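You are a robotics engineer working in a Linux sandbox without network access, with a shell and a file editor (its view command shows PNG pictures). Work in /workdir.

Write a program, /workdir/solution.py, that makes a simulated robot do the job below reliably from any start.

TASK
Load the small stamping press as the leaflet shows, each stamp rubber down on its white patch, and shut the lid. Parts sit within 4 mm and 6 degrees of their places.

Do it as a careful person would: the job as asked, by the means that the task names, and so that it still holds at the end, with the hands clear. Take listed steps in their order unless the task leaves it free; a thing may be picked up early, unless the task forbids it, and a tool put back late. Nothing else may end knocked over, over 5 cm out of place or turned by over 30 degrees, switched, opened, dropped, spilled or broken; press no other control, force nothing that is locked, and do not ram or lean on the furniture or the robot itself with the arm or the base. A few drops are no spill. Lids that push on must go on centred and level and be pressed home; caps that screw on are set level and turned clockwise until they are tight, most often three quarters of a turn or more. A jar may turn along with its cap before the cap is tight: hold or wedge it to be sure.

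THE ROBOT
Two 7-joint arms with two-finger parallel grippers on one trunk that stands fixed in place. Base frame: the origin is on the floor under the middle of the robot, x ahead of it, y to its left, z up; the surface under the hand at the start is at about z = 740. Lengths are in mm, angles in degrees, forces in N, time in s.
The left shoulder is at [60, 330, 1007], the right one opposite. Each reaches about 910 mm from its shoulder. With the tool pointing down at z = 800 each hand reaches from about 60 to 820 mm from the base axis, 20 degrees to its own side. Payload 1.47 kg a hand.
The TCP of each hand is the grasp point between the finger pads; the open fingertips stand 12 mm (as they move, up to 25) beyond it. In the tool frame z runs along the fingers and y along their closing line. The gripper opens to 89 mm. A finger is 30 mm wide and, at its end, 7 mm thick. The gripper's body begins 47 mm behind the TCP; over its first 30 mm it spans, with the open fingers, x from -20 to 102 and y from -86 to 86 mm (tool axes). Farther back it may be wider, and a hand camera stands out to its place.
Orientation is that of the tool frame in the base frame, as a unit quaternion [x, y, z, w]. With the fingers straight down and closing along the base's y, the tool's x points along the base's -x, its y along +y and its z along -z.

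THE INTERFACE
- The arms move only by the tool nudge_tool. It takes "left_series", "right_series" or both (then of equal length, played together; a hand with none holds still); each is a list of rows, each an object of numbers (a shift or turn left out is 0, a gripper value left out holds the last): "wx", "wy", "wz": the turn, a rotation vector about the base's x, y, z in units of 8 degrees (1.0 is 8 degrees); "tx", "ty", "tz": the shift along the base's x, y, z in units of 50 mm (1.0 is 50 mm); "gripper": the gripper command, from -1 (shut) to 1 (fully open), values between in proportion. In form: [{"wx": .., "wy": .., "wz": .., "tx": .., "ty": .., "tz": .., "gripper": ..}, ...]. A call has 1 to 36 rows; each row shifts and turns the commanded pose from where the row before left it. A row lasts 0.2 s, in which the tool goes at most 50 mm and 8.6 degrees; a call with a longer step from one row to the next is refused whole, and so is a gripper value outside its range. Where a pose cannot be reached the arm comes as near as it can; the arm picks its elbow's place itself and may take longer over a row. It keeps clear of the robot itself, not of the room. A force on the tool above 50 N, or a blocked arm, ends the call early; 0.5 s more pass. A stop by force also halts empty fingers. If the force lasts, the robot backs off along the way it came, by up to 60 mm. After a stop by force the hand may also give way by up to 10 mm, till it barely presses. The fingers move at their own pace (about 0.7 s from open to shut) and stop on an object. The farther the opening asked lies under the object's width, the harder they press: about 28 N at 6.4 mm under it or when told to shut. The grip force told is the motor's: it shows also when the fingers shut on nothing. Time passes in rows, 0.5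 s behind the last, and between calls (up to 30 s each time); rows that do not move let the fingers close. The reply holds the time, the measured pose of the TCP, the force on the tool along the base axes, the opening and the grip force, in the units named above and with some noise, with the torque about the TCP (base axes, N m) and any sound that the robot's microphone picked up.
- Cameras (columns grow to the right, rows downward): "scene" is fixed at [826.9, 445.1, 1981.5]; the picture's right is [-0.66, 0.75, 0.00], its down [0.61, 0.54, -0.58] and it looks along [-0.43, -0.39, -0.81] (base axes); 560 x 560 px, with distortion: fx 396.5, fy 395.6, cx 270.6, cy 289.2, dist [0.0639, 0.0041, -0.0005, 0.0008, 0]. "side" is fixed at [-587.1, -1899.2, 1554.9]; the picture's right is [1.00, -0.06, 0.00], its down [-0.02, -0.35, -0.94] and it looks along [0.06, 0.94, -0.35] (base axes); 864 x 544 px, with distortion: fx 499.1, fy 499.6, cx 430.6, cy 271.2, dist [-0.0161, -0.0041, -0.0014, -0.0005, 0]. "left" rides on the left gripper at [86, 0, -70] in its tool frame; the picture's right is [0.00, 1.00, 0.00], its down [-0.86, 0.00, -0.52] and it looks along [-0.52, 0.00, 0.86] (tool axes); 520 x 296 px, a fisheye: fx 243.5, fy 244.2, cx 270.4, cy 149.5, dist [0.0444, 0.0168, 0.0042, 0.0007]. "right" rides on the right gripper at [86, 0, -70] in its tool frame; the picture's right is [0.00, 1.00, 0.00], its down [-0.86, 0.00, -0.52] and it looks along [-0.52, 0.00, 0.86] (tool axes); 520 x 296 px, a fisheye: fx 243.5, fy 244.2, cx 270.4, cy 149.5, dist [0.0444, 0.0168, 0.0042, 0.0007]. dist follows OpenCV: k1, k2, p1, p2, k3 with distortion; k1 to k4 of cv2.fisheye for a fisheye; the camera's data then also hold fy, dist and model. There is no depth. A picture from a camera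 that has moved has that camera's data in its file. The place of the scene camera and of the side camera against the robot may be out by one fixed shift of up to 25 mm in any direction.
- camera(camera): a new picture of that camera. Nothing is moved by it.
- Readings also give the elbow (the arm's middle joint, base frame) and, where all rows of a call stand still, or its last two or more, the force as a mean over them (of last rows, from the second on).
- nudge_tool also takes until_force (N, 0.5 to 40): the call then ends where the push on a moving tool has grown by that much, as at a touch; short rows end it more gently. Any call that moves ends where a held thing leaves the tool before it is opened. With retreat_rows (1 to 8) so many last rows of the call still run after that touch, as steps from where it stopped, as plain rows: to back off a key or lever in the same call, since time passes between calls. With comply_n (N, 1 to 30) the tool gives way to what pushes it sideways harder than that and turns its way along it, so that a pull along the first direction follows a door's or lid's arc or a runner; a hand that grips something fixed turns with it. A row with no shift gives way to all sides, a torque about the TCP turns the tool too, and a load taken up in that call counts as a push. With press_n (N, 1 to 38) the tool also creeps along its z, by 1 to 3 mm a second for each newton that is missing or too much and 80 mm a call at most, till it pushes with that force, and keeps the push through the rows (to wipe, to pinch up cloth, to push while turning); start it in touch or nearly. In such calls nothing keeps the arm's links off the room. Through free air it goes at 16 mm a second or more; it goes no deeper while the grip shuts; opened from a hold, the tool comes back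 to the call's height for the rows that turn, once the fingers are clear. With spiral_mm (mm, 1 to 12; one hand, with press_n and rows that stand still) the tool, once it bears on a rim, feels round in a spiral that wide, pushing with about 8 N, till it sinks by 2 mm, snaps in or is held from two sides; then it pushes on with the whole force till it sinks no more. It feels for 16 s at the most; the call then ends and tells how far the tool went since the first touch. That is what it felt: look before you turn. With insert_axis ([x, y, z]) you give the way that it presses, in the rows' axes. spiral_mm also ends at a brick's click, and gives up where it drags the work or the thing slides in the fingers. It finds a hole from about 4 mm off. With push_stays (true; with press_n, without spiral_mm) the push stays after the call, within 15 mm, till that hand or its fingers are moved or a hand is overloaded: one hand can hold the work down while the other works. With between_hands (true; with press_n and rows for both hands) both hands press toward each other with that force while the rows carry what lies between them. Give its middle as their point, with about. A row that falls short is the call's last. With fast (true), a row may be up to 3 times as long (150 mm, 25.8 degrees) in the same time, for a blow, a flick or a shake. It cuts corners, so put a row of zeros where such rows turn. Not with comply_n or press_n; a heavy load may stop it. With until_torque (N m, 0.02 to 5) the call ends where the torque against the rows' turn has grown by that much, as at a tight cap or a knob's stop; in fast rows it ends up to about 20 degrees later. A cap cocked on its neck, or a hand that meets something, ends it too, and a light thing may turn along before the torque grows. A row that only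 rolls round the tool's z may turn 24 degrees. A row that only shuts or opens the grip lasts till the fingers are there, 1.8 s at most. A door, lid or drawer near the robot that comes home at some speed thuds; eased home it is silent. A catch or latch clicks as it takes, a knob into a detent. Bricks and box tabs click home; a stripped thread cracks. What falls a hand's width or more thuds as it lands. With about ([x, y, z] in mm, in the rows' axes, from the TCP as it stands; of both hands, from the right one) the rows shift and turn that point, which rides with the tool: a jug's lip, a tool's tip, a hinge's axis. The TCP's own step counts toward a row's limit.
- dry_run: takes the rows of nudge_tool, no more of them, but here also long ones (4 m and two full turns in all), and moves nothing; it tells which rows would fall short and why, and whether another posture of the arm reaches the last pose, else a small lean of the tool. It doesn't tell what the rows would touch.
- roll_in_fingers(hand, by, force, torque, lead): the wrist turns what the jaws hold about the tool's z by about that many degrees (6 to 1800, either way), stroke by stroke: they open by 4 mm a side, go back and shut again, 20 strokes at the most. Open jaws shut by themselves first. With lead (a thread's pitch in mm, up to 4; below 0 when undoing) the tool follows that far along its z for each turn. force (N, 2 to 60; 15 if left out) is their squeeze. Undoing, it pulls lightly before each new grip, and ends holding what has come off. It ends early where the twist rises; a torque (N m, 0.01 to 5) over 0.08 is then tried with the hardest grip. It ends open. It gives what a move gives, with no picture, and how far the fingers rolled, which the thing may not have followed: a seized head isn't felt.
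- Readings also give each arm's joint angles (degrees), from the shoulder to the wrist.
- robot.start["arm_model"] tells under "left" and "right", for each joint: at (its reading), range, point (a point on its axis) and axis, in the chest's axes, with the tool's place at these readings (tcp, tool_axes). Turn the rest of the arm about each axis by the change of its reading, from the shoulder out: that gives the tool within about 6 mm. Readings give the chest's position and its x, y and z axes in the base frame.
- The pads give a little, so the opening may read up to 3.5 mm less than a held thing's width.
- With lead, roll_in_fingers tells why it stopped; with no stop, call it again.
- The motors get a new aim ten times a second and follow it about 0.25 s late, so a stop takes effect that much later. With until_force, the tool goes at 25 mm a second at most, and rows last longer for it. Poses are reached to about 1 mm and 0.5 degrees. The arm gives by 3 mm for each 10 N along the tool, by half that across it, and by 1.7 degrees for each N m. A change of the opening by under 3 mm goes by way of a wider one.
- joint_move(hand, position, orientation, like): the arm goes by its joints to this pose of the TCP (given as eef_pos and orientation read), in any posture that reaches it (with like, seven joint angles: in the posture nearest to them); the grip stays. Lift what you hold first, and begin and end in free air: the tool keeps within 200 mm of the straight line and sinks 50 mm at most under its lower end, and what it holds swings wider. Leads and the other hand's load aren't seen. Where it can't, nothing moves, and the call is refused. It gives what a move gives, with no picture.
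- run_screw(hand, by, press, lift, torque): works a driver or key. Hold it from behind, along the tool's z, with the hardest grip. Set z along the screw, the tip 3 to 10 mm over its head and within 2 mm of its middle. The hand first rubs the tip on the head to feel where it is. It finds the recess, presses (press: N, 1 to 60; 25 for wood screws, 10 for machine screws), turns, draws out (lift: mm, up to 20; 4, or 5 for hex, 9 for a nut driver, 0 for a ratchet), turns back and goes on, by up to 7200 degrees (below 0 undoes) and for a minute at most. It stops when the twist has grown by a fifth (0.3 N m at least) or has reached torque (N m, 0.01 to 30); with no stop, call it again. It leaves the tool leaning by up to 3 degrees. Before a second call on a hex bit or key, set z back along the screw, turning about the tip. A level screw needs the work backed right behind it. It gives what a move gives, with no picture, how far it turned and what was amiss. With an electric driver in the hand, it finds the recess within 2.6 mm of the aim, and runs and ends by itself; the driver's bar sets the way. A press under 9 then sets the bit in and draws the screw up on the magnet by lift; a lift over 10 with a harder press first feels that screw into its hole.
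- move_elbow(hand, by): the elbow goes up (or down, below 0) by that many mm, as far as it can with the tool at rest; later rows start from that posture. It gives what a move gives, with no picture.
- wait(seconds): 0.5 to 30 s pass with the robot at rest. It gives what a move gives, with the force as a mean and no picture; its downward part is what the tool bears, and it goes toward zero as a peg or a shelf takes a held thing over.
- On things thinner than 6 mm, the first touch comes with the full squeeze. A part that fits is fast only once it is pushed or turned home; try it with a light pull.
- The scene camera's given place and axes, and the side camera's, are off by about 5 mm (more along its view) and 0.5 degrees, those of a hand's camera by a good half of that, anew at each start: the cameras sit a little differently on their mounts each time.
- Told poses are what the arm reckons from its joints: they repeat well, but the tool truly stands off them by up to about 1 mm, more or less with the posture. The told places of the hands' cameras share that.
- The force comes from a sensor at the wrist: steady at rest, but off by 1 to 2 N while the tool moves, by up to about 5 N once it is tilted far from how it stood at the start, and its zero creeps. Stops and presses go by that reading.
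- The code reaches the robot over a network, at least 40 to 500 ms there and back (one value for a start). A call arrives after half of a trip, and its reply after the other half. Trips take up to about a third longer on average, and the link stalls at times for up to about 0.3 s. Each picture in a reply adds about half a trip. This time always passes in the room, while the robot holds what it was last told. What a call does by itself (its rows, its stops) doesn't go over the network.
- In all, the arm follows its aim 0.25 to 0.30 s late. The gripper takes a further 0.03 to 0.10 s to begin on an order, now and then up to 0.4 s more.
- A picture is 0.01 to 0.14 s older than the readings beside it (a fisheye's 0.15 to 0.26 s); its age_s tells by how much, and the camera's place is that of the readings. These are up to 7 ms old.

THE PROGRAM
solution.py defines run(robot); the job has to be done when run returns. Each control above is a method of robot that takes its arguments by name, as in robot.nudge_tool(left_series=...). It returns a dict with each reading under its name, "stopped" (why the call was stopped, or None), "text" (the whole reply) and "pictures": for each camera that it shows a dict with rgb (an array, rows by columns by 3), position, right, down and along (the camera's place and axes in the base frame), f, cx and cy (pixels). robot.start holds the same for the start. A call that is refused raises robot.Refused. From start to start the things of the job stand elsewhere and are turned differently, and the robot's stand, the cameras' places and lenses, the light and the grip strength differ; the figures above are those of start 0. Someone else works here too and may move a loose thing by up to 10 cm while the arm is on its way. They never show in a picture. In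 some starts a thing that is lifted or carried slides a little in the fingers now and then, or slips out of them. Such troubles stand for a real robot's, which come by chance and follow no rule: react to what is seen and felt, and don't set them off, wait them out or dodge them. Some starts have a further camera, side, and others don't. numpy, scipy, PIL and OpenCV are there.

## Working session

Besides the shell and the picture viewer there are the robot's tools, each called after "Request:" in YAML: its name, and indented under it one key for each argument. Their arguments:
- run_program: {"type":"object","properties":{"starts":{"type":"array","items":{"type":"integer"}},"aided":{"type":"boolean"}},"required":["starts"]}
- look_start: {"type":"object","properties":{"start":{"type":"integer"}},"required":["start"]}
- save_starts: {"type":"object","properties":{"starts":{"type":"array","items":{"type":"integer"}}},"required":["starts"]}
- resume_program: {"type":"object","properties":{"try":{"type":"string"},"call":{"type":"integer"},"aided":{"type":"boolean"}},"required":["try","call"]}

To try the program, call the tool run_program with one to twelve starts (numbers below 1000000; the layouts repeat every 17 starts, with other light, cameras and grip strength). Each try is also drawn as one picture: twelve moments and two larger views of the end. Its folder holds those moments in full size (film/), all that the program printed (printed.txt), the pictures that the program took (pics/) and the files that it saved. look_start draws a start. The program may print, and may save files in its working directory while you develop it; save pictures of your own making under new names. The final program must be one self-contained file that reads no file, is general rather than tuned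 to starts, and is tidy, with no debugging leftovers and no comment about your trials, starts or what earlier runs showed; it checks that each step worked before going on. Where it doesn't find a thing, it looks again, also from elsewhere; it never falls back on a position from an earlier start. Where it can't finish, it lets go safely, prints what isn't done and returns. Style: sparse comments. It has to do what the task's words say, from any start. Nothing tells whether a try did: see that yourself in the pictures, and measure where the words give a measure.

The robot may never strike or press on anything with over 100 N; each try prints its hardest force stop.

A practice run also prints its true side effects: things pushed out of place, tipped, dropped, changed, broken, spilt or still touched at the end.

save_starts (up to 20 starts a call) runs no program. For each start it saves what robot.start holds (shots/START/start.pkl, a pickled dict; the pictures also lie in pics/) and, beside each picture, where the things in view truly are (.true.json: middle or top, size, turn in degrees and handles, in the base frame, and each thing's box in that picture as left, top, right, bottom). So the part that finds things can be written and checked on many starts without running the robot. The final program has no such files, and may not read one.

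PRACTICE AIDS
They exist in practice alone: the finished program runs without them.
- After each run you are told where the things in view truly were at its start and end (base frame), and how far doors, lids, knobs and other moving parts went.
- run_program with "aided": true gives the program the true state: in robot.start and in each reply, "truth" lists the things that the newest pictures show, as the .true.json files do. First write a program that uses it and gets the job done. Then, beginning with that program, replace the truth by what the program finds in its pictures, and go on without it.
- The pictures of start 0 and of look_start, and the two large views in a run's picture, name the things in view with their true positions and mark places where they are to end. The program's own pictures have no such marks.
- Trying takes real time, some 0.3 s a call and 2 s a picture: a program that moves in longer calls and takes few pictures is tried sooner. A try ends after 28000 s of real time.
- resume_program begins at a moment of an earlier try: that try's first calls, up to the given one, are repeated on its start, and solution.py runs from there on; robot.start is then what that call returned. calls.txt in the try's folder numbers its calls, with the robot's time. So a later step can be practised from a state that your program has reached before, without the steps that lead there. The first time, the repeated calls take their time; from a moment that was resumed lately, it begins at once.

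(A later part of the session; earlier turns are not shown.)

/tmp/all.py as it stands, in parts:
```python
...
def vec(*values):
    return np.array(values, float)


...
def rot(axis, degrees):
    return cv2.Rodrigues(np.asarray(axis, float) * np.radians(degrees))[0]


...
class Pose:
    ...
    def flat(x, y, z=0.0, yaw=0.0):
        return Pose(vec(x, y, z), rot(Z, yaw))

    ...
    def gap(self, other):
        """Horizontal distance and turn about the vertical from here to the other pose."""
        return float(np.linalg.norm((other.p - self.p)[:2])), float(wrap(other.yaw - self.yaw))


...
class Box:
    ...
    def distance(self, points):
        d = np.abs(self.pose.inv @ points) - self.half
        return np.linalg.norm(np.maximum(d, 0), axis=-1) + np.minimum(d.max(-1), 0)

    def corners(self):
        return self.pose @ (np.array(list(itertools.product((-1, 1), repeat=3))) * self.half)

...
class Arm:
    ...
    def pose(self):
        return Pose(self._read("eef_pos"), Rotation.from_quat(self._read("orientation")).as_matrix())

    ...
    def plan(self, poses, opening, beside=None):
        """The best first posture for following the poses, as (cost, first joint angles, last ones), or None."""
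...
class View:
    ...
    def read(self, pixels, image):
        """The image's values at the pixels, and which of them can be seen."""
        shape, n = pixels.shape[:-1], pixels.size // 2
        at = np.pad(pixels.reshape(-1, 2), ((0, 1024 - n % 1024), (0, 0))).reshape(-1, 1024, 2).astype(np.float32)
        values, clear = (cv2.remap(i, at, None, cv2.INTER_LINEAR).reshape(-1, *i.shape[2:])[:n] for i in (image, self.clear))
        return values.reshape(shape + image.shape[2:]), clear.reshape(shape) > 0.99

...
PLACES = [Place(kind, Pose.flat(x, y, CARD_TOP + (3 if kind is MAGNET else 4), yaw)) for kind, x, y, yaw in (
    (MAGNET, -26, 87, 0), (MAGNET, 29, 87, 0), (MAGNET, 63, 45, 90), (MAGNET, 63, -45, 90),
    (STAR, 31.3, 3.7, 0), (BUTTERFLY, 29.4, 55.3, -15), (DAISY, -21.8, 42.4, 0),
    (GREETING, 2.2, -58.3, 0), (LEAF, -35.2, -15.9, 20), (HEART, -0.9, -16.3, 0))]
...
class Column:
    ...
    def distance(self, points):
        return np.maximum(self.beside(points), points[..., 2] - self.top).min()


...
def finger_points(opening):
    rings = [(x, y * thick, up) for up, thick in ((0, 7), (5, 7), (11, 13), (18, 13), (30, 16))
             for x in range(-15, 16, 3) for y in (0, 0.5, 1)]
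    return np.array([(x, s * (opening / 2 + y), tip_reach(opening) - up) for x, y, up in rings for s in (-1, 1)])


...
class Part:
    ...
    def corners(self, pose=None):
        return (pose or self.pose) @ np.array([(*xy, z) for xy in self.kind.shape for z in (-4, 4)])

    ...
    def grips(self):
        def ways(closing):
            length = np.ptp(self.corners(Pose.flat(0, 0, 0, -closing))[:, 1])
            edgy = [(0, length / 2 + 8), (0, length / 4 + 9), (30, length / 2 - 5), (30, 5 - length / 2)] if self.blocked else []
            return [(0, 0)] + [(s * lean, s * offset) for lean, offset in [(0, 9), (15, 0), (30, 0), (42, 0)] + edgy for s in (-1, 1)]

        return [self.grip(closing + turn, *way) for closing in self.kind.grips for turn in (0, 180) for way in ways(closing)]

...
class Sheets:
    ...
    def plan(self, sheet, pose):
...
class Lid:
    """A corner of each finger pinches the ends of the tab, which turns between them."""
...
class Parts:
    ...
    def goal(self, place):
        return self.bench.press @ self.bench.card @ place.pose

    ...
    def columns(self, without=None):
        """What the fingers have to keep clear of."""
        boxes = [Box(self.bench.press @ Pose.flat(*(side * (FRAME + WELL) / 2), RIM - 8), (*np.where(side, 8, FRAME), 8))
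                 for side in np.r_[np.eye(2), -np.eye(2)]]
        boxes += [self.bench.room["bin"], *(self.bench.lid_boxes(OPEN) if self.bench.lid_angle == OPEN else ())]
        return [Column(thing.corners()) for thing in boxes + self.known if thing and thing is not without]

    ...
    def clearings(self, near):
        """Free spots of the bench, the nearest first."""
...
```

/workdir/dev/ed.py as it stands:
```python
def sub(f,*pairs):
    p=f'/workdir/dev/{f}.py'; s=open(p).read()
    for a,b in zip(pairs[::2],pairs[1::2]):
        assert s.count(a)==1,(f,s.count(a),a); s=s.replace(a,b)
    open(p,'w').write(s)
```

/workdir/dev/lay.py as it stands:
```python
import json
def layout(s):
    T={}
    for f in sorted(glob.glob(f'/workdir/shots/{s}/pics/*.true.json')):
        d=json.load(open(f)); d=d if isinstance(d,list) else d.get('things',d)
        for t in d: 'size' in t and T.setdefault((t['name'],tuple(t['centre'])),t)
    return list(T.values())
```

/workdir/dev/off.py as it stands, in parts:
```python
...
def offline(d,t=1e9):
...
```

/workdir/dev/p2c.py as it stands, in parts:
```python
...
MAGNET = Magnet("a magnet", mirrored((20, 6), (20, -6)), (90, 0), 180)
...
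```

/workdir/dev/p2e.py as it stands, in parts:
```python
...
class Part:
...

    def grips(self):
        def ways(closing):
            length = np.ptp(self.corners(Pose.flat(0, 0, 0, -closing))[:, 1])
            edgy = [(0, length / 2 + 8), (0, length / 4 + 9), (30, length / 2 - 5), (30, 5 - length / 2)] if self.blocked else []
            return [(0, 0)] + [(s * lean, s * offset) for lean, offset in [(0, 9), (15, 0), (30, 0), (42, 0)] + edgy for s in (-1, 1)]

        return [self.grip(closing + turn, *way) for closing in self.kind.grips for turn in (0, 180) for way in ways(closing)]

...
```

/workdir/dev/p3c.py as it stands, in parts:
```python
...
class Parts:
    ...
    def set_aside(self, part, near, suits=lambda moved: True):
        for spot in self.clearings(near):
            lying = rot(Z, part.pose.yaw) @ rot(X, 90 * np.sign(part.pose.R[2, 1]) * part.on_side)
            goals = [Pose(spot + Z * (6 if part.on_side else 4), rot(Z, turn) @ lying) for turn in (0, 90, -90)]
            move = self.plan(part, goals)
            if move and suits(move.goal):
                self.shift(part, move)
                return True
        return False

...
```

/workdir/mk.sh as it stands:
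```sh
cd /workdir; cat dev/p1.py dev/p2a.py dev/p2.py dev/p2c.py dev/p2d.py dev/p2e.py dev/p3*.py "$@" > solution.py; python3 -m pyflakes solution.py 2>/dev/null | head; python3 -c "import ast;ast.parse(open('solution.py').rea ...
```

```bash
cd /workdir; cat dev/p2d.py dev/p3.py
```

```text
# ---------------------------------------------------------------- finding what is in the way

def fused(views, points, feature):
    """A feature's mean over the views that show each point; NaN where none does."""
    values, seen = np.array([view.sample(points, feature(view)) for view in views]).swapaxes(0, 1)
    return (values * seen).sum(0) / np.where(seen.any(0), seen.sum(0), np.nan)


def find_wall(views):
    """The wall stands at the table's left edge."""
    points = plane((380, 700), (140, 300), 5, TABLE)
    wood = np.nan_to_num(fused(views, points, wooden) - 0.4).mean(1)
    return Box(Pose.flat(500, points[np.cumsum(wood).argmax(), 0, 1] + 495, 1000), (2000, 500, 2000))


def find_leaflet(views):
    """The near sheet of the leaflet's tent leans away from a straight foot."""
    def white(view):
        return grey(view) * ramp(view.logs.mean(2) - np.percentile(view.logs, 70), -0.45, -0.2)

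    def marks(view, pose, reach):
        edges = np.r_[line((0, -210, 0), (0, 210, 0), -X, 10),
                      *(line((0, s * 210, 0), (70, s * 210, 137), s * Y, 10) for s in (-1, 1))]
        return [find_edges(view, pose, edges, white(view), reach, 0.3)]

    points, kernel = plane((780, 0), (180, 500), 5, TABLE), np.zeros((101, 13), np.float32)
    kernel[8:-8, 6:], kernel[8:-8, :6], kernel[:5, 6:9], kernel[-5:, 6:9] = 1, -1, -2, -2
    score = cv2.filter2D(np.nan_to_num(fused(views, points, white) - 0.5).astype(np.float32), -1, kernel / np.abs(kernel).sum())
    if score.max() < 0.15:
        return None
    foot = fit_marks(views, Pose(points.reshape(-1, 3)[score.argmax()], np.eye(3)), marks, (15, 15, 0, 0, 0, 3), (14, 8, 4))[0]
    return Box(foot @ Pose(np.zeros(3), rot(Y, 27)) @ Pose.flat(60, 0, 148), (60, 212, 152))


def find_bin(views):
    """The tray of napkins that share the magnets' colour."""
    points = plane((600, 400), (350, 350), 4, 785)
    mask = cv2.morphologyEx(np.uint8(fused(views, points, teal) > 0.4), cv2.MORPH_OPEN, np.ones((3, 3)))
    patch = max(blobs(cv2.morphologyEx(mask, cv2.MORPH_CLOSE, np.ones((5, 5)))), key=len, default=[])
    if len(patch) < 250:
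        return None
    middle, size, turn = cv2.minAreaRect(points[tuple(patch.T)][:, :2].astype(np.float32))
    return Box(Pose.flat(*middle, 770, turn), (*(np.array(size) / 2 * 1.25 + 4), 28))


# ---------------------------------------------------------------- the bench and the press

def camera_pose(eye, yaw, pitch):
    """The tool pose whose camera stands at the eye and looks down, toward yaw; pitch turns it further down."""
    R = rot(Z, yaw) @ rot(Y, pitch) @ DOWN
    return Pose(np.asarray(eye, float) - R @ CAMERA_AT, R)


def outward(arm, point, lean):
    """A turn that leans a hand over the point back toward its shoulder."""
    return rot(rot(Z, heading(point - arm.chain.shoulder)) @ Y, -lean)


def overlooks(arm, point, turn, height):
    away = heading(point - arm.chain.shoulder)
    return [camera_pose(np.r_[point[:2], RIM + height + rise] - rot(Z, away + turn) @ X * 0.3 * height
                        - rot(Z, away) @ X * back, away + turn, 10) for rise in (0, 55) for back in (0, 40, 80, 120, 160)]


class Bench:
    """The two arms and what is known of the things around them."""

    def __init__(self, robot):
        state, self.room = dict(robot.start), {}
        self.left, self.right = (Arm(robot, side, state, self.room) for side in ("left", "right"))
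        self.left.other, self.right.other = self.right, self.left
        self.press, self.card, self.lid_angle = None, None, OPEN
        self.overview, self.placed = [], {}

    def arms_for(self, point):
        """The free arms, the handier one first."""
        return sorted((arm for arm in (self.left, self.right) if not arm.busy),
                      key=lambda arm: np.linalg.norm(point - arm.chain.shoulder) + 150 * arm.parked)

    def survey(self):
        views = [self.left.look(), self.right.look()]
        for view in views:
            view.arm.gain = measure_cast(view)
        self.room.update(wall=find_wall(views), leaflet=find_leaflet(views))
        self.room["holder"] = Box(Pose.flat(500, -400, 820), (400, 300, 80))
        try:
            self.left.park()
        except Trouble:
            self.right.park()
        for x, y, yaw in ((600, -170, -90), (600, -370, -90), (600, -600, 90), (580, 150, 90), (560, 400, -90)):
            arm = self.left if y > 0 else self.right
            if arm.reach(*(camera_pose((x - back, y, 1110 - y / 20), yaw, 12) for back in (0, 40, 80))):
                self.overview.append(arm.look())
        views += self.overview
        self.room.update(leaflet=find_leaflet(views), bin=find_bin(views))
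        if self.room["leaflet"] is None:
            raise Trouble("the leaflet is not to be seen")
        self.set_press(find_press(views))
        self.calibrate(self.left)
        self.calibrate(self.right)

    def set_press(self, pose):
        if pose is None:
            raise Trouble("the press is not to be seen")
        before, self.press = self.press, Pose.flat(*pose.p[:2], 0, pose.yaw)
        for part in self.placed.values():
            part.pose = self.press @ before.inv @ part.pose
        self.room["press"] = Box(self.press @ Pose.flat(5, 0, 745), (97, 116, 20))
        self.room["lid"] = self.lid_boxes(self.lid_angle)[0]

    def lid_frame(self, angle):
        return self.press @ Pose(HINGE, rot(Y, angle))

    def lid_boxes(self, angle):
        """The lid's plate and its tab."""
        frame = self.lid_frame(angle)
        return Box(frame @ Pose.flat(-93, 0, 2), (94, 115, 2.5)), Box(frame @ Pose.flat(*TAB), TAB_HALF)

    def calibrate(self, arm):
        """Finds how the hand's camera sits from pictures of the press taken all round."""
        for _ in range(3):
            views = [arm.look() for turn, height in ((55, 200), (140, 270), (220, 200), (305, 270))
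                     if arm.reach(*overlooks(arm, self.press.p, turn, height))]
            pose, arm.mount = find_press(views), np.zeros(6)
            if pose is not None and len(views) > 2:
                pose, share = fit_marks(views, Pose.flat(*pose.p[:2], 0, pose.yaw), press_marks,
                                        (20, 20, 0, 0, 0, 5), (12, 8, 4, 2, 2), calibrate=True)
                self.set_press(pose)
                if share > 0.8:
                    return
        raise Trouble(f"the {arm.side} camera gets no steady view of the press")

    def print_marks(self, view, card, reach):
        """The stamps that are in their places and the white patches that are still free."""
        found = []
        for place in PLACES:
            part = self.placed.get(place)
            if place.kind is not MAGNET:
                where = (self.press @ self.card).inv @ part.pose if part else place.pose
                marks = place.kind.marks if part else place.kind.patch_marks
                found += [(where @ points, *rest) for points, *rest in marks(view, card @ where, reach)]
        return found

    def all_marks(self, view, press, reach):
        inside = self.print_marks(view, press @ self.card, reach) if self.card else []
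        return press_marks(view, press, reach) + [(self.card @ points, *rest) for points, *rest in inside]

    def track_press(self, view):
        """Updates the press's pose and the camera's height from one picture; tells whether it could."""
        for fresh, marks in itertools.product((False, True), (self.all_marks, press_marks)):
            pose = find_press([view]) if fresh else self.press
            if pose is not None:
                pose, share = fit_marks([view], Pose.flat(*pose.p[:2], 0, pose.yaw), marks,
                                        (10, 10, 1.5, 0, 0, 4), (10, 6, 3, 2) if fresh else (6, 3, 2))
                TRACE("track", view.arm, fresh, share, *self.press.gap(pose))
                if share > (0.7 if fresh else 0.45 + 0.05 * self.press.gap(pose)[0]):
                    view.told += -Z * pose.p[2]
                    self.set_press(pose)
                    return True
        return False

    def look_over(self, point, turn, height):
        for arm in self.arms_for(point):
            if arm.reach(*overlooks(arm, point, turn, height)):
                return arm.look()
        return None

    def press_views(self):
        for turn, height in ((180, 220), (100, 200), (260, 240), (140, 340), (20, 300)):
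            view = self.look_over(self.press.p, turn, height)
            if view is not None and self.track_press(view):
                yield view

    def see_press(self):
        for view in self.press_views():
            return view
        raise Trouble("the press is not to be seen")

    def see_card(self):
        """Measures the card in the press by its white patches."""
        self.card = None
        for view in self.press_views():
            for shift in ((0, 0), (8, 8), (12, 0), (0, 12), (-6, -6), (20, 20)):
                pose, share = fit_marks([view], self.press @ (CORNERED + vec(*shift, 0)), self.print_marks,
                                        (10, 10, 0, 0, 0, 6), (10, 6, 3, 2))
                if share > 0.7:
                    self.card = self.press.inv @ pose
                    return self.card
        raise Trouble("the card's print is not to be seen in the press")


# ---------------------------------------------------------------- the sheets

ENTRY, ROLL = vec(20, 14, 0), 6.0


class Sheets:
    def __init__(self, bench):
        self.bench, self.arm, self.room = bench, bench.right, bench.room
        self.standing, self.holder = [PAD, GRID, CARD], Pose.flat(600, -320, SLOT, 90)
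        for sheet in self.standing:
            if self.spot([view for view in bench.overview if view.arm is self.arm], sheet):
                break

    def load(self, sheet):
        for attempt in range(4):
            try:
                grip, turn, lean = self.take(sheet)
                break
            except Miss as miss:
                TRACE("miss", self.arm, str(miss))
                if attempt == 3:
                    raise
        self.lay(sheet, grip, turn, lean)
        if sheet is CARD:
            self.corner_card()
        else:
            self.seat(sheet)

    def spot(self, views, sheet):
        """One sheet tells where the holder and the other sheets stand."""
        pose = find_sheet(views, sheet, views[1].camera().p) if len(views) > 2 else None
        if pose is not None:
            front = pose.R[:, 2] * np.sign(pose.R[1, 2])
            self.holder = Pose.flat(*(pose.p - front * sheet.slot)[:2], SLOT, heading(front))
            self.room["holder"] = Box(self.holder + Z * 10, (58, 108, 17))
            for other in self.standing:
                self.room[other] = Box(self.holder @ Pose.flat(other.slot, 0, other.half[0]), np.add(other.half[::-1], 2))
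        return pose

    def see(self, sheet):
        """Looks at the sheet's upper edge from the front, from above and from behind."""
        asides = [(0, 250), (80, 230), (-80, 230), (160, 250), (-160, 250), (0, 210)]
        aside, height = 0, 190
        for _ in range(10):
            top, front = self.holder @ vec(sheet.slot + aside, 0, 2 * sheet.half[0]), self.holder.R[:, 0]
            views = [self.arm.look() for ahead in (0.55, 0.0, -0.45)
                     if self.arm.reach(*(camera_pose(top + (front * ahead + Z) * (height - back / 4) - X * back,
                                                     heading(-front * sense), 20 - 36 * ahead * sense)
                                         for sense in (1, -1) for back in (0, 40, 80, 120)))]
            pose = self.spot(views, sheet)
            if pose is not None and np.linalg.norm((pose.p - top)[:2]) < 25:
                return pose
            if pose is None and not asides:
                break
            aside, height = asides.pop(0) if pose is None else (0, 190)
        raise Trouble(f"{sheet.name} is not to be seen in its holder")

    def leaning(self, sheet, turn, angle, offset, roll=0.0):
        """The sheet with its lowest corner that far from a corner of the well, raised by the angle about its foot."""
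        corner = Pose(np.r_[-WELL, sheet.rest] + offset, rot(X, roll) @ rot(Y, -angle))
        return self.bench.press @ Pose.flat(0, 0, 0, turn) @ corner @ Pose.flat(*sheet.half)

    def ladder(self, sheet, turn, lean, grip, offset):
        """Tool poses that let the sheet's upper edge down on the lower one of the opened fingers."""
        first = self.leaning(sheet, turn, lean, offset)
        up, across = first.R[:, 0], first.R[:, 2]
        above = (sheet.rest + 2 if sheet is CARD else RIM + 2 if turn else LID_TOP + 1) + 7 * cos(lean) + 8 * sin(lean)
        last = np.degrees(np.arcsin((above - sheet.rest) / (2 * sheet.half[0])))
        poses = []
        for share in np.linspace(0, 1, 6):
            edge = self.leaning(sheet, turn, lean - 10 + share * (last - lean + 10), offset) @ (sheet.half * vec(1, 0, -1))
            poses.append(Pose(edge + up * (tip_reach(50) - 24 + 16 * share) + across * 25, (first @ grip).R))
        away = poses[-1] + unit(up * (1, 1, 0)) * 16
        return poses + [away, away + Z * 40]

    def plan(self, sheet, pose):
        options = []
        rise = max([2 * other.half[0] for other in self.standing if other is not sheet] + [45]) + 20
        for sense in (1, -1):
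            grip = Pose(X * (sheet.half[0] + tip_reach(0) - 26), np.c_[sense * Y, -sense * Z, -X])
            take = [pose @ grip + Z * 45, pose @ grip, pose @ grip + Z * rise]
            taking = self.arm.plan(take, 24)
            for turn, lean in itertools.product((0,) if sheet is CARD else (0, 180), (50, 60, 70, 78)):
                lay = [self.leaning(sheet, turn, lean, ENTRY + Z * 60, ROLL) @ grip, self.leaning(sheet, turn, lean, 0) @ grip]
                laying = taking and self.arm.plan(lay + self.ladder(sheet, turn, lean, grip, 0), 50)
                if laying:
                    cost = taking[0] + laying[0] + turn / 60 + (lean - 50) / 10
                    options.append((cost, grip, take, taking[1], turn, lean, laying[1]))
        if not options:
            raise Trouble(f"{sheet.name} cannot be brought to the press")
        return min(options, key=lambda option: option[0])[1:]

    def take(self, sheet):
        """Draws the sheet out of its holder and brings it over the press."""
        arm, pose = self.arm, self.see(sheet)
        del self.room[sheet]
        grip, (above, on, out), take_q, turn, lean, lay_q = self.plan(sheet, pose)
        arm.grip(24)
        arm.travel(above, take_q)
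        arm.trim(above)
        stop = arm.follow(on, speed=25, guard=3)
        if not stop:
            arm.trim(on)
            arm.grip(0)
        TRACE("pinch", arm, stop)
        if stop or arm.opening < sheet.half[2] or arm.follow(on + Z * 30, speed=25, guard=10):
            arm.grip(24)
            arm.follow(above + Z * 20, speed=25)
            raise Miss(f"the fingers got no hold of {sheet.name}")
        arm.loaded = True
        stop = arm.follow(out, speed=100)
        TRACE("out", arm, stop)
        if arm.opening > sheet.half[2]:
            load = [np.r_[grip.inv @ (vec(x, y, 0) * sheet.half), 10] for x in np.linspace(-1, 1, 5) for y in np.linspace(-1, 1, 7)]
            arm.travel(self.leaning(sheet, turn, lean, ENTRY + Z * 60, ROLL) @ grip, lay_q, load)
            self.bench.track_press(arm.look())
            TRACE("hover", arm)
        if arm.opening <= sheet.half[2]:
            arm.loaded = False
            raise Miss(f"{sheet.name} slipped from the fingers")
        self.standing.remove(sheet)
        return grip, turn, lean

    def lay(self, sheet, grip, turn, lean):
        """Feels for the well's side, floor and end with the sheet's foot, then lets it down."""
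        def tool(shift=0.0, roll=0.0):
            return self.leaning(sheet, turn, lean, offset + Z * shift, roll) @ grip

        arm, well = self.arm, self.bench.press.R @ rot(Z, turn)
        offset = ENTRY + Z * (RIM - 7 - sheet.rest)
        arm.follow(tool(28, ROLL), speed=60)
        arm.trim(tool(28, ROLL))
        calm = arm.force
        stop = arm.follow(tool(0, ROLL), speed=8, guard=2)
        if stop:
            grip += X * (arm.pose.p[2] - tool(-offset[2], ROLL).p[2]) / sin(lean)
            TRACE("slid", arm, grip.p)
            arm.follow(tool(0, ROLL), speed=10)
        side = arm.touch(well @ -Y * 2 * ENTRY[1], speed=3, force=1.5)
        TRACE("side", arm, stop, side)
        offset[1] -= 0 if side is None else side - 1.2
        stop = arm.follow(tool(), speed=8, guard=4)
        for _ in range(3):
            pushed = (arm.force - calm) @ well[:, 1]
            TRACE("pushed", arm, pushed)
            if abs(pushed) > 1:
                offset[1] += 0.7 * np.sign(pushed)
                arm.follow(tool(), speed=10)
        depth = arm.touch(-Z * (offset[2] + 10), speed=4, force=3)
        TRACE("floor", arm, stop, depth and depth - offset[2])
        if depth is None:
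            raise Trouble(f"{sheet.name} did not come down in the well")
        offset[2] -= depth - 1.5
        arm.follow(tool(), speed=10)
        run = arm.touch(well @ -X * 23, speed=3, force=1.5)
        offset -= (23 if run is None else run - 0.5, 0, 1)
        arm.follow(tool(), speed=10)
        arm.grip(50)
        arm.loaded = False
        *rungs, away, up = self.ladder(sheet, turn, lean, grip, offset * (0, 1, 0))
        stop = arm.follow(*rungs, speed=25, guard=4)
        if not stop:
            home = arm.touch(well @ -X * (2 + 2 * sheet.half[2]), speed=3, force=1.5)
            TRACE("ladder", arm, run, home)
            arm.follow(away, up, speed=25, guard=4)
        TRACE("ladder", arm, stop)
        arm.let_go()

    def rest_finger(self, point, height):
        """Sets the shut fingertips down on a point of the press. Returns the arm and the height that it felt."""
        point = self.bench.press @ vec(*point[:2], height)
        for lean, arm, turn in itertools.product((0, 20, 35, 50), self.bench.arms_for(point), (180, 0)):
            R = outward(arm, point, lean) @ rot(Z, heading(point - arm.chain.shoulder) + turn) @ DOWN
            tool = Pose(point - R @ lowest_corner(R, 0), R)
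            plan = arm.plan([tool + Z * 40, tool], 0)
            if plan and plan[0] < 3:
                arm.grip(0)
                arm.travel(tool + Z * 40, plan[1])
                if not arm.follow(tool + Z * 12, speed=20, guard=2):
                    arm.touch(-Z * 18, speed=5)
                return arm, height + arm.pose.p[2] - tool.p[2]
        raise Trouble("the well is out of reach")

    def feel(self, point, height):
        arm, felt = self.rest_finger(point, height)
        arm.follow(arm.aim + Z * 40)
        TRACE("feel", arm, point, felt - height)
        return felt - height

    def slide(self, point, height, shift, turn=0.0):
        """Draws what lies in the well along under a fingertip."""
        arm, _ = self.rest_finger(point, height)
        start = arm.aim + -Z * 0.8
        stop = arm.follow(start, Pose(start.p + self.bench.press.R @ shift, rot(Z, turn) @ start.R), speed=5, guard=8)
        TRACE("slide", arm, shift, stop)
        arm.follow(arm.aim + Z * 40)

    def seat(self, sheet):
        top = sheet.rest + 2 * sheet.half[2]
        for _ in range(6):
            view = self.bench.see_press()
            dark, seen = view.sample(self.bench.press @ plane((0, 0), WELL - 15, 4, top), 1 - lit_grey(view))
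            proud = self.feel(vec(0, 0), top)
            if proud < -2.5 or (sheet is GRID and dark[seen].mean() > 0.5):
                raise Trouble(f"{sheet.name} is not in the well")
            if proud < 2.5:
                return
            high = max((X, -X, Y, -Y), key=lambda side: self.feel(side[:2] * (WELL - 25), top))
            self.slide(high[:2] * (WELL - 25), top, -20 * high)
        raise Trouble(f"{sheet.name} does not lie flat in the well")

    def corner_card(self, within=1.2):
        for attempt in range(5):
            card = self.bench.see_card()
            distance, turn = card.gap(CORNERED)
            TRACE("card", self.arm, card.p, card.yaw)
            if distance < within + 0.3 * attempt and abs(turn) < 1 + 0.3 * attempt:
                return
            self.slide(card.p, CARD_TOP, CORNERED.p - card.p - (1, 1, 0), turn)
        raise Trouble("the card does not stay in the corner")
```

```bash
cd /workdir; cat /tmp/a.py; cat dev/off.py; cat dev/x3.py; cat dev/ed.py; ls; ls -d tries/* 2>/dev/null | tail -15
```

```text
exec(open('/workdir/dev/off.py').read())
b,V=offline('032_start57'); bx=b.room['bin']; print(bx.corners()[::2], b.room['wall'].pose.p[1]-500)
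v=V[-1]; ims=[]
for v in (V[-1],V[-2],b.overview[-1],b.overview[-2]):
    im=gam(u8(v.rgb),.8).copy(); c=bx.corners()
    for i,j in itertools.combinations(range(8),2):
        if bin(i^j).count('1')==1:
            for q in v.project(np.linspace(c[i],c[j],30)): cv2.circle(im,(int(q[0]),int(q[1])),1,(255,0,0),-1)
    ims.append(im)
save('v/a.png',grid(ims,2),1.4)
P=Parts(b,Lid(b)); part=Part(MAGNET,Pose.flat(681,516.4,743,-51)); P.known=[k for k in P.known if k.pose.gap(part.pose)[0]>10]+[part]
print([(k.kind.name,k.pose.p.round()) for k in P.known])
for g in part.grips()[:40:2]:
    take=part.pose@g.tool; print(g.width,round(g.cost,1),np.round(min(c.distance(take@finger_points(g.width+5)) for c in P.columns(part)),1),b.left.plan([take+Z*40,take],g.width+5) is not None,end=' | ')
exec(open('/workdir/dev/h.py').read())
def offline(d,t=1e9):
    st=pickle.load(open('/workdir/shots/0/start.pkl','rb')); b=Bench(types.SimpleNamespace(start=st,Refused=KeyError))
    log=[e for e in pickle.load(open(f'/workdir/runs/{d}/log.pkl','rb'))['log'] if e['t']<=t+.1]; V=[]
    for e in log:
        a=getattr(b,e['side']); a.mount,a.gain=e['extra']; v=View(e['pic'],a,Pose(*e['tool']),e['opening']); v.t,v.tag,v.truth=e['t'],e['tag'],e['truth']; V.append(v)
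    S=[v for v in V if v.tag=='survey']; b.overview=S[2:]; b.room.update(wall=find_wall(S[:2]),leaflet=find_leaflet(S),bin=find_bin(S))
    b.set_press(Pose(*log[-1]['press'])); b.card=log[-1]['card'] and Pose(*log[-1]['card'])
    return b,V


import pickle, traceback
OUT=open('trace.txt','w')
def say(*a): print(*a,file=OUT,flush=True)
LOG=[]; WATCH=['']; B=[None]; SEEN={}; EV=[]
_look=Arm.look
def look(self):
    v=_look(self); b=B[0]
    LOG.append(dict(tag=traceback.extract_stack(limit=3)[1].name,t=self.state['t'],side=self.side,pic=self.state['pictures'][self.side],tool=(v.tool.p,v.tool.R),opening=v.opening,truth=self.state.get('truth'),extra=(self.mount.copy(),self.gain.copy()),press=b.press and (b.press.p,b.press.R),card=b.card and (b.card.p,b.card.R)))
    return v
Arm.look=look
_call=Arm._call
def call(self,control,**a):
    try: r=_call(self,control,**a)
    except self.robot.Refused as e:
        say('REFUSED',control,str(e)[:150]); raise
    for w in ('heard','leant'):
        for l in r['text'].split('\n'):
            if w in l: say(f"{self.state['t']:.0f} NOTE",control,l[:100])
    if r['stopped'] and 'until_force' not in a: say(f"{self.state['t']:.0f} STOP",control,r['stopped'][:120])
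    return r
Arm._call=call
np.set_printoptions(suppress=True,precision=1,linewidth=200)
def fmt(x):
    if isinstance(x,(float,np.floating)): return f'{x:.2f}' if abs(x)<1 else f'{x:.1f}'
    if isinstance(x,str): return x[:50]
    if isinstance(x,tuple): return ' '.join(fmt(y) for y in x)
    return str(x)
def TRACE(tag,arm,*a):
    if tag=='start': B[0]=arm; return
    st=B[0].left.state; out=''
    if arm: out=f" {arm.side[0]} o{arm.opening}"
    if tag in ('pinch','out','hover','side','floor','ladder','card','slide','held','put','lost','sits','swing') and st.get('truth'):
        pr=[t for t in st['truth'] if 'stamping press' in t['name']]
        P=Pose.flat(*pr[0]['centre'][:2],0,pr[0]['yaw'])@Pose.flat(-3.5,0) if pr else B[0].press
        for t in st['truth']:
            if 'size' not in t: continue
            key=(t['name'],tuple(t['centre']))
            if key not in SEEN and len(SEEN) and 'board' not in t['name']:
                if tag in('held','hover','out','pinch','put') and arm and 'press' not in t['name']: out+=f" |{t['name'][:6]} hand{arm.pose.inv@vec(*t['centre'])} y{wrap(t['yaw']-arm.pose.yaw,180):.0f} t{t['tilt']}"
                else: out+=f" |{t['name'][:6]} {P.inv@vec(*t['centre'])} y{wrap(t['yaw']-P.yaw):.0f} t{t['tilt']}"
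        for t in st['truth']: SEEN[(t['name'],tuple(t['centre']))]=1
    if tag in ('miss','lost','slid'): EV.append(f"{st['t']:.0f}{tag}")
    say(f"{st['t']:.0f} {tag}",*[fmt(x) for x in a],out)
_run=run
def judge(robot):
    T={}
    for e in LOG[-1:]+[dict(truth=robot.camera(camera='scene').get('truth'))]:
        T={}
        for t in e['truth'] or []: 'size' in t and T.setdefault((t['name'],tuple(t['centre'])),t)
        lid=[t['now'] for t in e['truth'] or [] if 'now' in t]
    T=list(T.values()); pr=[t for t in T if 'stamping press' in t['name']]
    if not pr: return ''
    P=Pose.flat(*pr[0]['centre'][:2],0,B[0].press.yaw)@Pose.flat(-3.5,0); out=[]
    for n,goal,sym,tl in [('foam',Pose.flat(0,0,746),180,None),('grid',Pose.flat(0,0,749),180,0),('lilac',CORNERED+Z*750,360,0)]+[('teal' if pl.kind is MAGNET else pl.kind.name.split()[1],CORNERED@pl.pose@Pose.flat(0,1.53*(pl.kind is STAR),0,180),180 if pl.kind is MAGNET else 360,0 if pl.kind is MAGNET else 180) for pl in PLACES]:
        g=P@goal; c=[t for t in T if n in t['name']]
        if not c: out.append(n[:2]+'?'); continue
        t=min(c,key=lambda t:np.linalg.norm(g.p-t['centre'])); d=np.linalg.norm(g.p-t['centre']); a=wrap(t['yaw']-g.yaw,sym)
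        out.append(f"{n[:2]}{d:.1f}"+(f"/y{a:.0f}" if abs(a)>2 else '')+(f"/t{t['tilt']}" if tl is not None and abs(t['tilt']-tl)>1 else ''))
    return ' '.join(out)+f' lid{lid}'
def run(robot):
    try: _run(robot)
    finally:
        pickle.dump(dict(log=LOG,truth=robot.start.get('truth') or []),open('log.pkl','wb'))
        b=B[0]; r=judge(robot) if robot.start.get('truth') and b.press else ''
        print(r,' '.join(EV[:12])); say('END',r)
def sub(f,*pairs):
    p=f'/workdir/dev/{f}.py'; s=open(p).read()
    for a,b in zip(pairs[::2],pairs[1::2]):
        assert s.count(a)==1,(f,s.count(a),a); s=s.replace(a,b)
    open(p,'w').write(s)
dev
mk.sh
pics
runs
shots
show_truth.py
solution.py
start0
v
```

```bash
cd /workdir; sh mk.sh dev/x3.py; cat > /tmp/b.py <<'E'
exec(open('/workdir/dev/off.py').read())
b,V=offline('032_start57'); bx=b.room['bin']; print(bx.pose.p,bx.pose.yaw,bx.half)
tr=[t for v in V for t in (v.truth or []) if 'tray' in t['name'] or 'napkin' in t['name']]; print(tr[:2])
P=Parts(b,Lid(b)); part=Part(MAGNET,Pose.flat(681,516.4,743,-51)); P.known=[k for k in P.known if k.pose.gap(part.pose)[0]>10]+[part]
print(b.press.p,b.press.yaw)
for bl in (0,1):
  part.blocked=(np.zeros((1,3))+(0,0,900),) if bl else ()
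  for g in part.grips():
    take=part.pose@g.tool; sp=min(c.distance(take@finger_points(g.width+5)) for c in P.columns(part))
    if sp>-2: print(bl,g.width,round(g.cost,1),np.round(sp,1),take.p,b.left.plan([take+Z*40,take],g.width+5) is not None)
part.blocked=()
goals=[P.goal(PLACES[2])@Pose.flat(0,0,0,t) for t in (0,180)]
print(P.plan(part,goals))
for s in P.clearings(vec(460,350,0)):
    print(s,P.plan(part,[Pose(s+Z*4,rot(Z,t+part.pose.yaw)) for t in (0,90,-90)]) is not None)
E
python3 /tmp/b.py; tail -12 runs/032_start57/trace.txt; sed -n 1,75p dev/p2c.py
```

```text
[646. 608. 770.] 90.0 (np.float64(71.5), np.float64(99.0), 28)
[{'name': 'purple napkin', 'centre': [673.0, -485.0, 764.0], 'corners': [[585.0, -424.0, 771.0], [588.0, -530.0, 766.0], [770.0, -543.0, 760.0], [760.0, -452.0, 761.0]], 'top_z': 796.0, 'own_corners': [[611.0, -417.0, 744.0], [607.0, -531.0, 744.0], [732.0, -526.0, 744.0], [696.0, -458.0, 788.0]], 'lies_open': 0.3}, {'name': 'purple napkin', 'centre': [673.0, -485.0, 764.0], 'corners': [[585.0, -424.0, 771.0], [588.0, -530.0, 766.0], [770.0, -543.0, 760.0], [760.0, -452.0, 761.0]], 'top_z': 796.0, 'own_corners': [[611.0, -417.0, 744.0], [607.0, -531.0, 744.0], [732.0, -526.0, 744.0], [696.0, -458.0, 788.0]], 'lies_open': 0.3}]
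[551.13  -5.04   0.  ] 92.05331325617482
0 12 1.0 0.0 [686.66 509.41 767.44] True
0 12 1.0 0.0 [686.66 509.41 767.44] True
1 12 1.0 0.0 [686.66 509.41 767.44] True
1 12 3.1 14.8 [698.62 494.64 767.44] True
1 12 2.1 7.8 [692.96 501.63 767.44] True
1 12 4.2 3.2 [691.44 503.51 771.53] True
1 12 4.2 3.3 [689.44 505.98 771.53] False
1 12 1.0 0.0 [686.66 509.41 767.44] True
1 12 3.1 14.8 [698.62 494.64 767.44] True
1 12 2.1 7.8 [692.96 501.63 767.44] True
1 12 4.2 3.2 [691.44 503.51 771.53] True
1 12 4.2 3.3 [689.44 505.98 771.53] False
Move(arm=<__main__.Arm object at 0x7fa1aaa9c830>, q=array([-15.98,  45.55,   0.  ,  77.22,  -0.  ,  57.22, -66.99]), grip=Grip(tool=Pose(p=array([ 9.  , -0.  , 24.44]), R=array([[ 1., -0.,  0.],
       [-0., -1.,  0.],
       [ 0.,  0., -1.]])), width=12, cost=1.0), goal=Pose(p=array([521.95,  39.08, 753.3 ]), R=array([[ 1.  , -0.04,  0.  ],
       [ 0.04,  1.  , -0.  ],
       [-0.  ,  0.  ,  1.  ]])), opening=np.float64(17.0), height=783)
[460. 350. 740.] True
[390. 345. 740.] True
[530. 355. 740.] True
[455. 420. 740.] True
[385. 415. 740.] True
[525. 425. 740.] True
[325. 375. 740.] True
[485. 485. 740.] True
[590. 395. 740.] True
[365. 230. 740.] True
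[380. 485. 740.] True
[320. 445. 740.] True
[295. 225. 740.] True
[370. 160. 740.] True
506 inspect a magnet [580.3 487.  743.6] -68 [0. 0. 1.] 1.0  l o17.2
514 refit a magnet 1.0 1.4 -0.15  l o21.1
521 down 0.19 12 21 0.00  l o20.7
524 held  l o12.1
531 track False 0.99 0.53 -0.00  l o12.1
531 hover True  l o12.1 |teal m hand[ 0.2 -0.1 23.8] y-1 t1
540 put [-0.3 -0.3 -0.6]  l o12.1 |teal m hand[ 1.3  0.5 24.1] y-1 t0 |teal m hand[-43.7  89.6  24.3] y89 t0
545 track False 1.00 0.30 -0.04  l o16.8
545 refit a magnet 0.89 2.4 0.42  l o16.8
545 sits a magnet 2.4 0.57 0.00 -1.1  |teal m [ 46.5  27.5 753. ] y90 t0
552 inspect a magnet [681.  516.4 743. ] -51 [-0.  0.  1.] 0.89  l o16.8
END fo0.5 gr0.5 li1.1 te2.0 te2.8 te1.6 te90.5 st331.3/y178 bu414.2/y-167 da506.9/y178 gr320.5/y178 le486.1/y158 he405.7/y178 lid[]


# ---------------------------------------------------------------- finding the stamps and magnets

def ellipse(x, y, a, b, turn=0.0):
    t = np.arange(0, 360, 10)
    return np.c_[a * cos(t), b * sin(t)] @ rot(Z, turn)[:2, :2].T + (x, y)


def bar(x0, y0, x1, y1, width):
    side = unit((y0 - y1, x1 - x0)) * width / 2
    return np.array([(x0, y0) + side, (x1, y1) + side, (x1, y1) - side, (x0, y0) - side])


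def mirrored(*points):
    return np.array(list(points) + [(-x, y) for x, y in reversed(points) if x], float)


def paint(shapes, half, fine):
    """Fills polygons given in mm into a mask laid out like plane((0, 0), half, 1 / fine)."""
    mask = np.zeros([int(2 * h * fine) + 1 for h in half[::-1]], np.uint8)
    for shape in shapes:
        cv2.fillPoly(mask, [np.int32((shape + half) * fine * 16)], 1, shift=4)
    return mask


def contour_edges(mask, half, fine, height, spacing):
    edges = []
    for contour in cv2.findContours(mask, cv2.RETR_LIST, cv2.CHAIN_APPROX_NONE)[0]:
        points = np.c_[contour[:, 0] / fine - half, np.full(len(contour), height)]
        ahead, behind = np.roll(points, -fine // 2, 0) - points, points - np.roll(points, fine // 2, 0)
        for i in range(0, len(points), int(spacing * fine)):
            if len(points) > 2 * fine and unit(ahead[i]) @ unit(behind[i]) > 0.85:
                along = unit(ahead[i] + behind[i])
                edges.append((points[i], along, np.cross(Z, along)))
    return np.array(edges)


class Kind:
    """A small part. Its frame is in its middle, with its top at z = 4 and its picture upright along y."""
    least_match, least_fit, rolls, tip_gap = 0.55, 0.55, (0,), 2.0

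    def __init__(self, name, shape, grips, symmetry):
        self.name, self.shape, self.grips, self.symmetry = name, np.asarray(shape, float), grips, symmetry
        self.half = (int(np.linalg.norm(self.shape, axis=1).max()) + 5,) * 2

    def spot(self, view, near, radius, step):
        """Matches the part's top in a level cut through `near`. Returns (score, pose) pairs, best first."""
        n, size = int(self.half[0] / step), int(radius / step)
        values, seen = view.sample(plane(near, ((n + size) * step,) * 2, step, near[2] + 4), self.features(view))
        values = values.reshape(*seen.shape, -1)
        if not seen.any():
            return []
        values = np.where(seen[..., None], values - values[seen].mean(0), 0).astype(np.float32)
        squares, yaws, scores = (values ** 2).sum(2), np.arange(0, self.symmetry, 7.5), []
        for yaw in yaws:
            turn = cv2.getRotationMatrix2D((8 * self.half[0],) * 2, -yaw, 1 / (8 * step))
            turn[:, 2] += n - 8 * self.half[0]
            layers = cv2.warpAffine(self.template(step), turn, (2 * n + 1,) * 2)
            weight = layers[..., -1] / layers[..., -1].sum()
            pattern = layers[..., :-1] - np.tensordot(weight, layers[..., :-1], 2)
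            mean = cv2.filter2D(values, -1, weight).reshape(values.shape)
            spread = cv2.filter2D(squares, -1, weight) - (mean ** 2).sum(2)
            power = np.tensordot(weight, pattern ** 2, 2).sum()
            match = cv2.matchTemplate(values, pattern * weight[..., None], cv2.TM_CCORR)
            scores.append(match / np.sqrt(power * (np.maximum(spread[n:-n, n:-n], 0) + 0.04 * power)))
        best, which = np.max(scores, 0), np.argmax(scores, 0)
        peaks = np.argwhere((best > self.least_match) & (best == ndimage.maximum_filter(best, int(11 / step) | 1)))
        found = [(float(best[r, c]), Pose.flat(*(near[:2] + vec(c - size, r - size) * step), near[2], yaws[which[r, c]]))
                 for r, c in peaks if seen[r + n, c + n]]
        return sorted(found, key=lambda f: -f[0])

    def like(self, pose, other):
        """The pose that looks the same as `pose` and is turned least from `other`."""
        turn = wrap(other.yaw - pose.yaw)
```

```bash
cd /workdir; cat > /tmp/e.py <<'E'
exec(open('/workdir/dev/ed.py').read())
sub('p2e','''    def grips(self):
        def ways(closing):
            length = np.ptp(self.corners(Pose.flat(0, 0, 0, -closing))[:, 1])
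            edgy = [(0, length / 2 + 8), (0, length / 4 + 9), (30, length / 2 - 5), (30, 5 - length / 2)] if self.blocked else []
            return [(0, 0)] + [(s * lean, s * offset) for lean, offset in [(0, 9), (15, 0), (30, 0), (42, 0)] + edgy for s in (-1, 1)]
''','''    def grips(self, by_the_end=False):
        def ways(closing):
            length = np.ptp(self.corners(Pose.flat(0, 0, 0, -closing))[:, 1])
            ends = [(0, length / 2 + 8), (0, length / 4 + 9), (30, length / 2 - 5), (30, 5 - length / 2)] * by_the_end
            return [(0, 0)] + [(s * lean, s * offset) for lean, offset in [(0, 9), (15, 0), (30, 0), (42, 0)] + ends for s in (-1, 1)]
''')
sub('p3c','''            move = self.plan(part, goals)
            if move and suits''','''            move = self.plan(part, goals, part.grips(by_the_end=True))
            if move and suits''')
sub('p2d','''    return Box(Pose.flat(*middle, 770, turn), (*(np.array(size) / 2 * 1.25 + 4), 28))''',
'''    return Box(Pose.flat(*middle, 770, turn), (*(side * (0.72 if side == max(size) else 0.625) + 4 for side in size), 28))''')
E
python3 /tmp/e.py; sh mk.sh dev/x3.py; cat dev/t_plan.py | head -30
```

```text
exec(open('/workdir/dev/h.py').read()); exec(open('/workdir/dev/lay.py').read())
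def fake(s):
    T=layout(s); st=pickle.load(open(f'/workdir/shots/{s}/start.pkl','rb'))
    b=Bench(types.SimpleNamespace(start=st,Refused=KeyError)); b.set_press(true_press(T))
    arms={'left':b.left,'right':b.right}; S=starts(f'/workdir/shots/{s}',arms)
    b.room.update(wall=find_wall(S),leaflet=find_leaflet(S),bin=None)
    b.left.parked=False; b.right.parked=True
    return b,T
for s in map(int,sys.argv[1:]):
    t0=time.time(); b,T=fake(s); out=f'{s:2d} '
    sh=Sheets.__new__(Sheets); sh.bench,sh.arm,sh.room,sh.standing=b,b.right,b.room,[PAD,GRID,CARD]
    for sheet,n in ((PAD,'foam'),(GRID,'grid'),(CARD,'card')):
        t=named(T,n)[0]; a=wrap(t['yaw'],180); a=a if abs(a)<45 else wrap(a+90,180)
        pose=Pose(vec(*t['centre']),rot(Z,a)@np.c_[Z,X,Y]); find_sheet=lambda *a:pose
        cam=types.SimpleNamespace(camera=lambda:pose); sh.spot([cam]*3,sheet)
        top,front=sh.holder@vec(sheet.slot,0,2*sheet.half[0]),sh.holder.R[:,0]
        out+=''.join(str(next((i for i,(sense,back) in enumerate(itertools.product((1,-1),(0,40,80,120))) if b.right.plan([camera_pose(top+(front*ahead+Z)*(190-back/4)-X*back,heading(-front*sense),20-36*ahead*sense)],89)),'!')) for ahead in (.55,0,-.45))
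        del b.room[sheet]
        try: r=sh.plan(sheet,pose); out+=f'{sheet.name[4:8]}({r[3]},{r[4]}) '
        except Trouble as e: out+=f'!!{e} '
        sh.standing.remove(sheet)
    b.card=CORNERED; lid=Lid(b); P=Parts(b,lid); P.__dict__['bare']=plane((520,150),(200,300),10,TABLE).reshape(-1,3)
    for t in named(T,'teal magnet'): P.known.append(Part(MAGNET,Pose.flat(*t['centre'],t['yaw'])@Pose(np.zeros(3),rot(X,90*(t['tilt']==90)))))
    for n,k in NAMED.items():
        for t in named(T,n): P.known.append(Part(k,Pose.flat(*t['centre'],t['yaw']+180)))
    out+='\n    '
    for place in PLACES:
        c=sorted(P.loose(place.kind),key=lambda p:P.covered(p,20))
        if not c: out+='? '; continue
        part=c[0]; goals=[P.goal(place)@Pose.flat(0,0,0,t) for t in ((0,180) if place.kind is MAGNET else (0,))]
```

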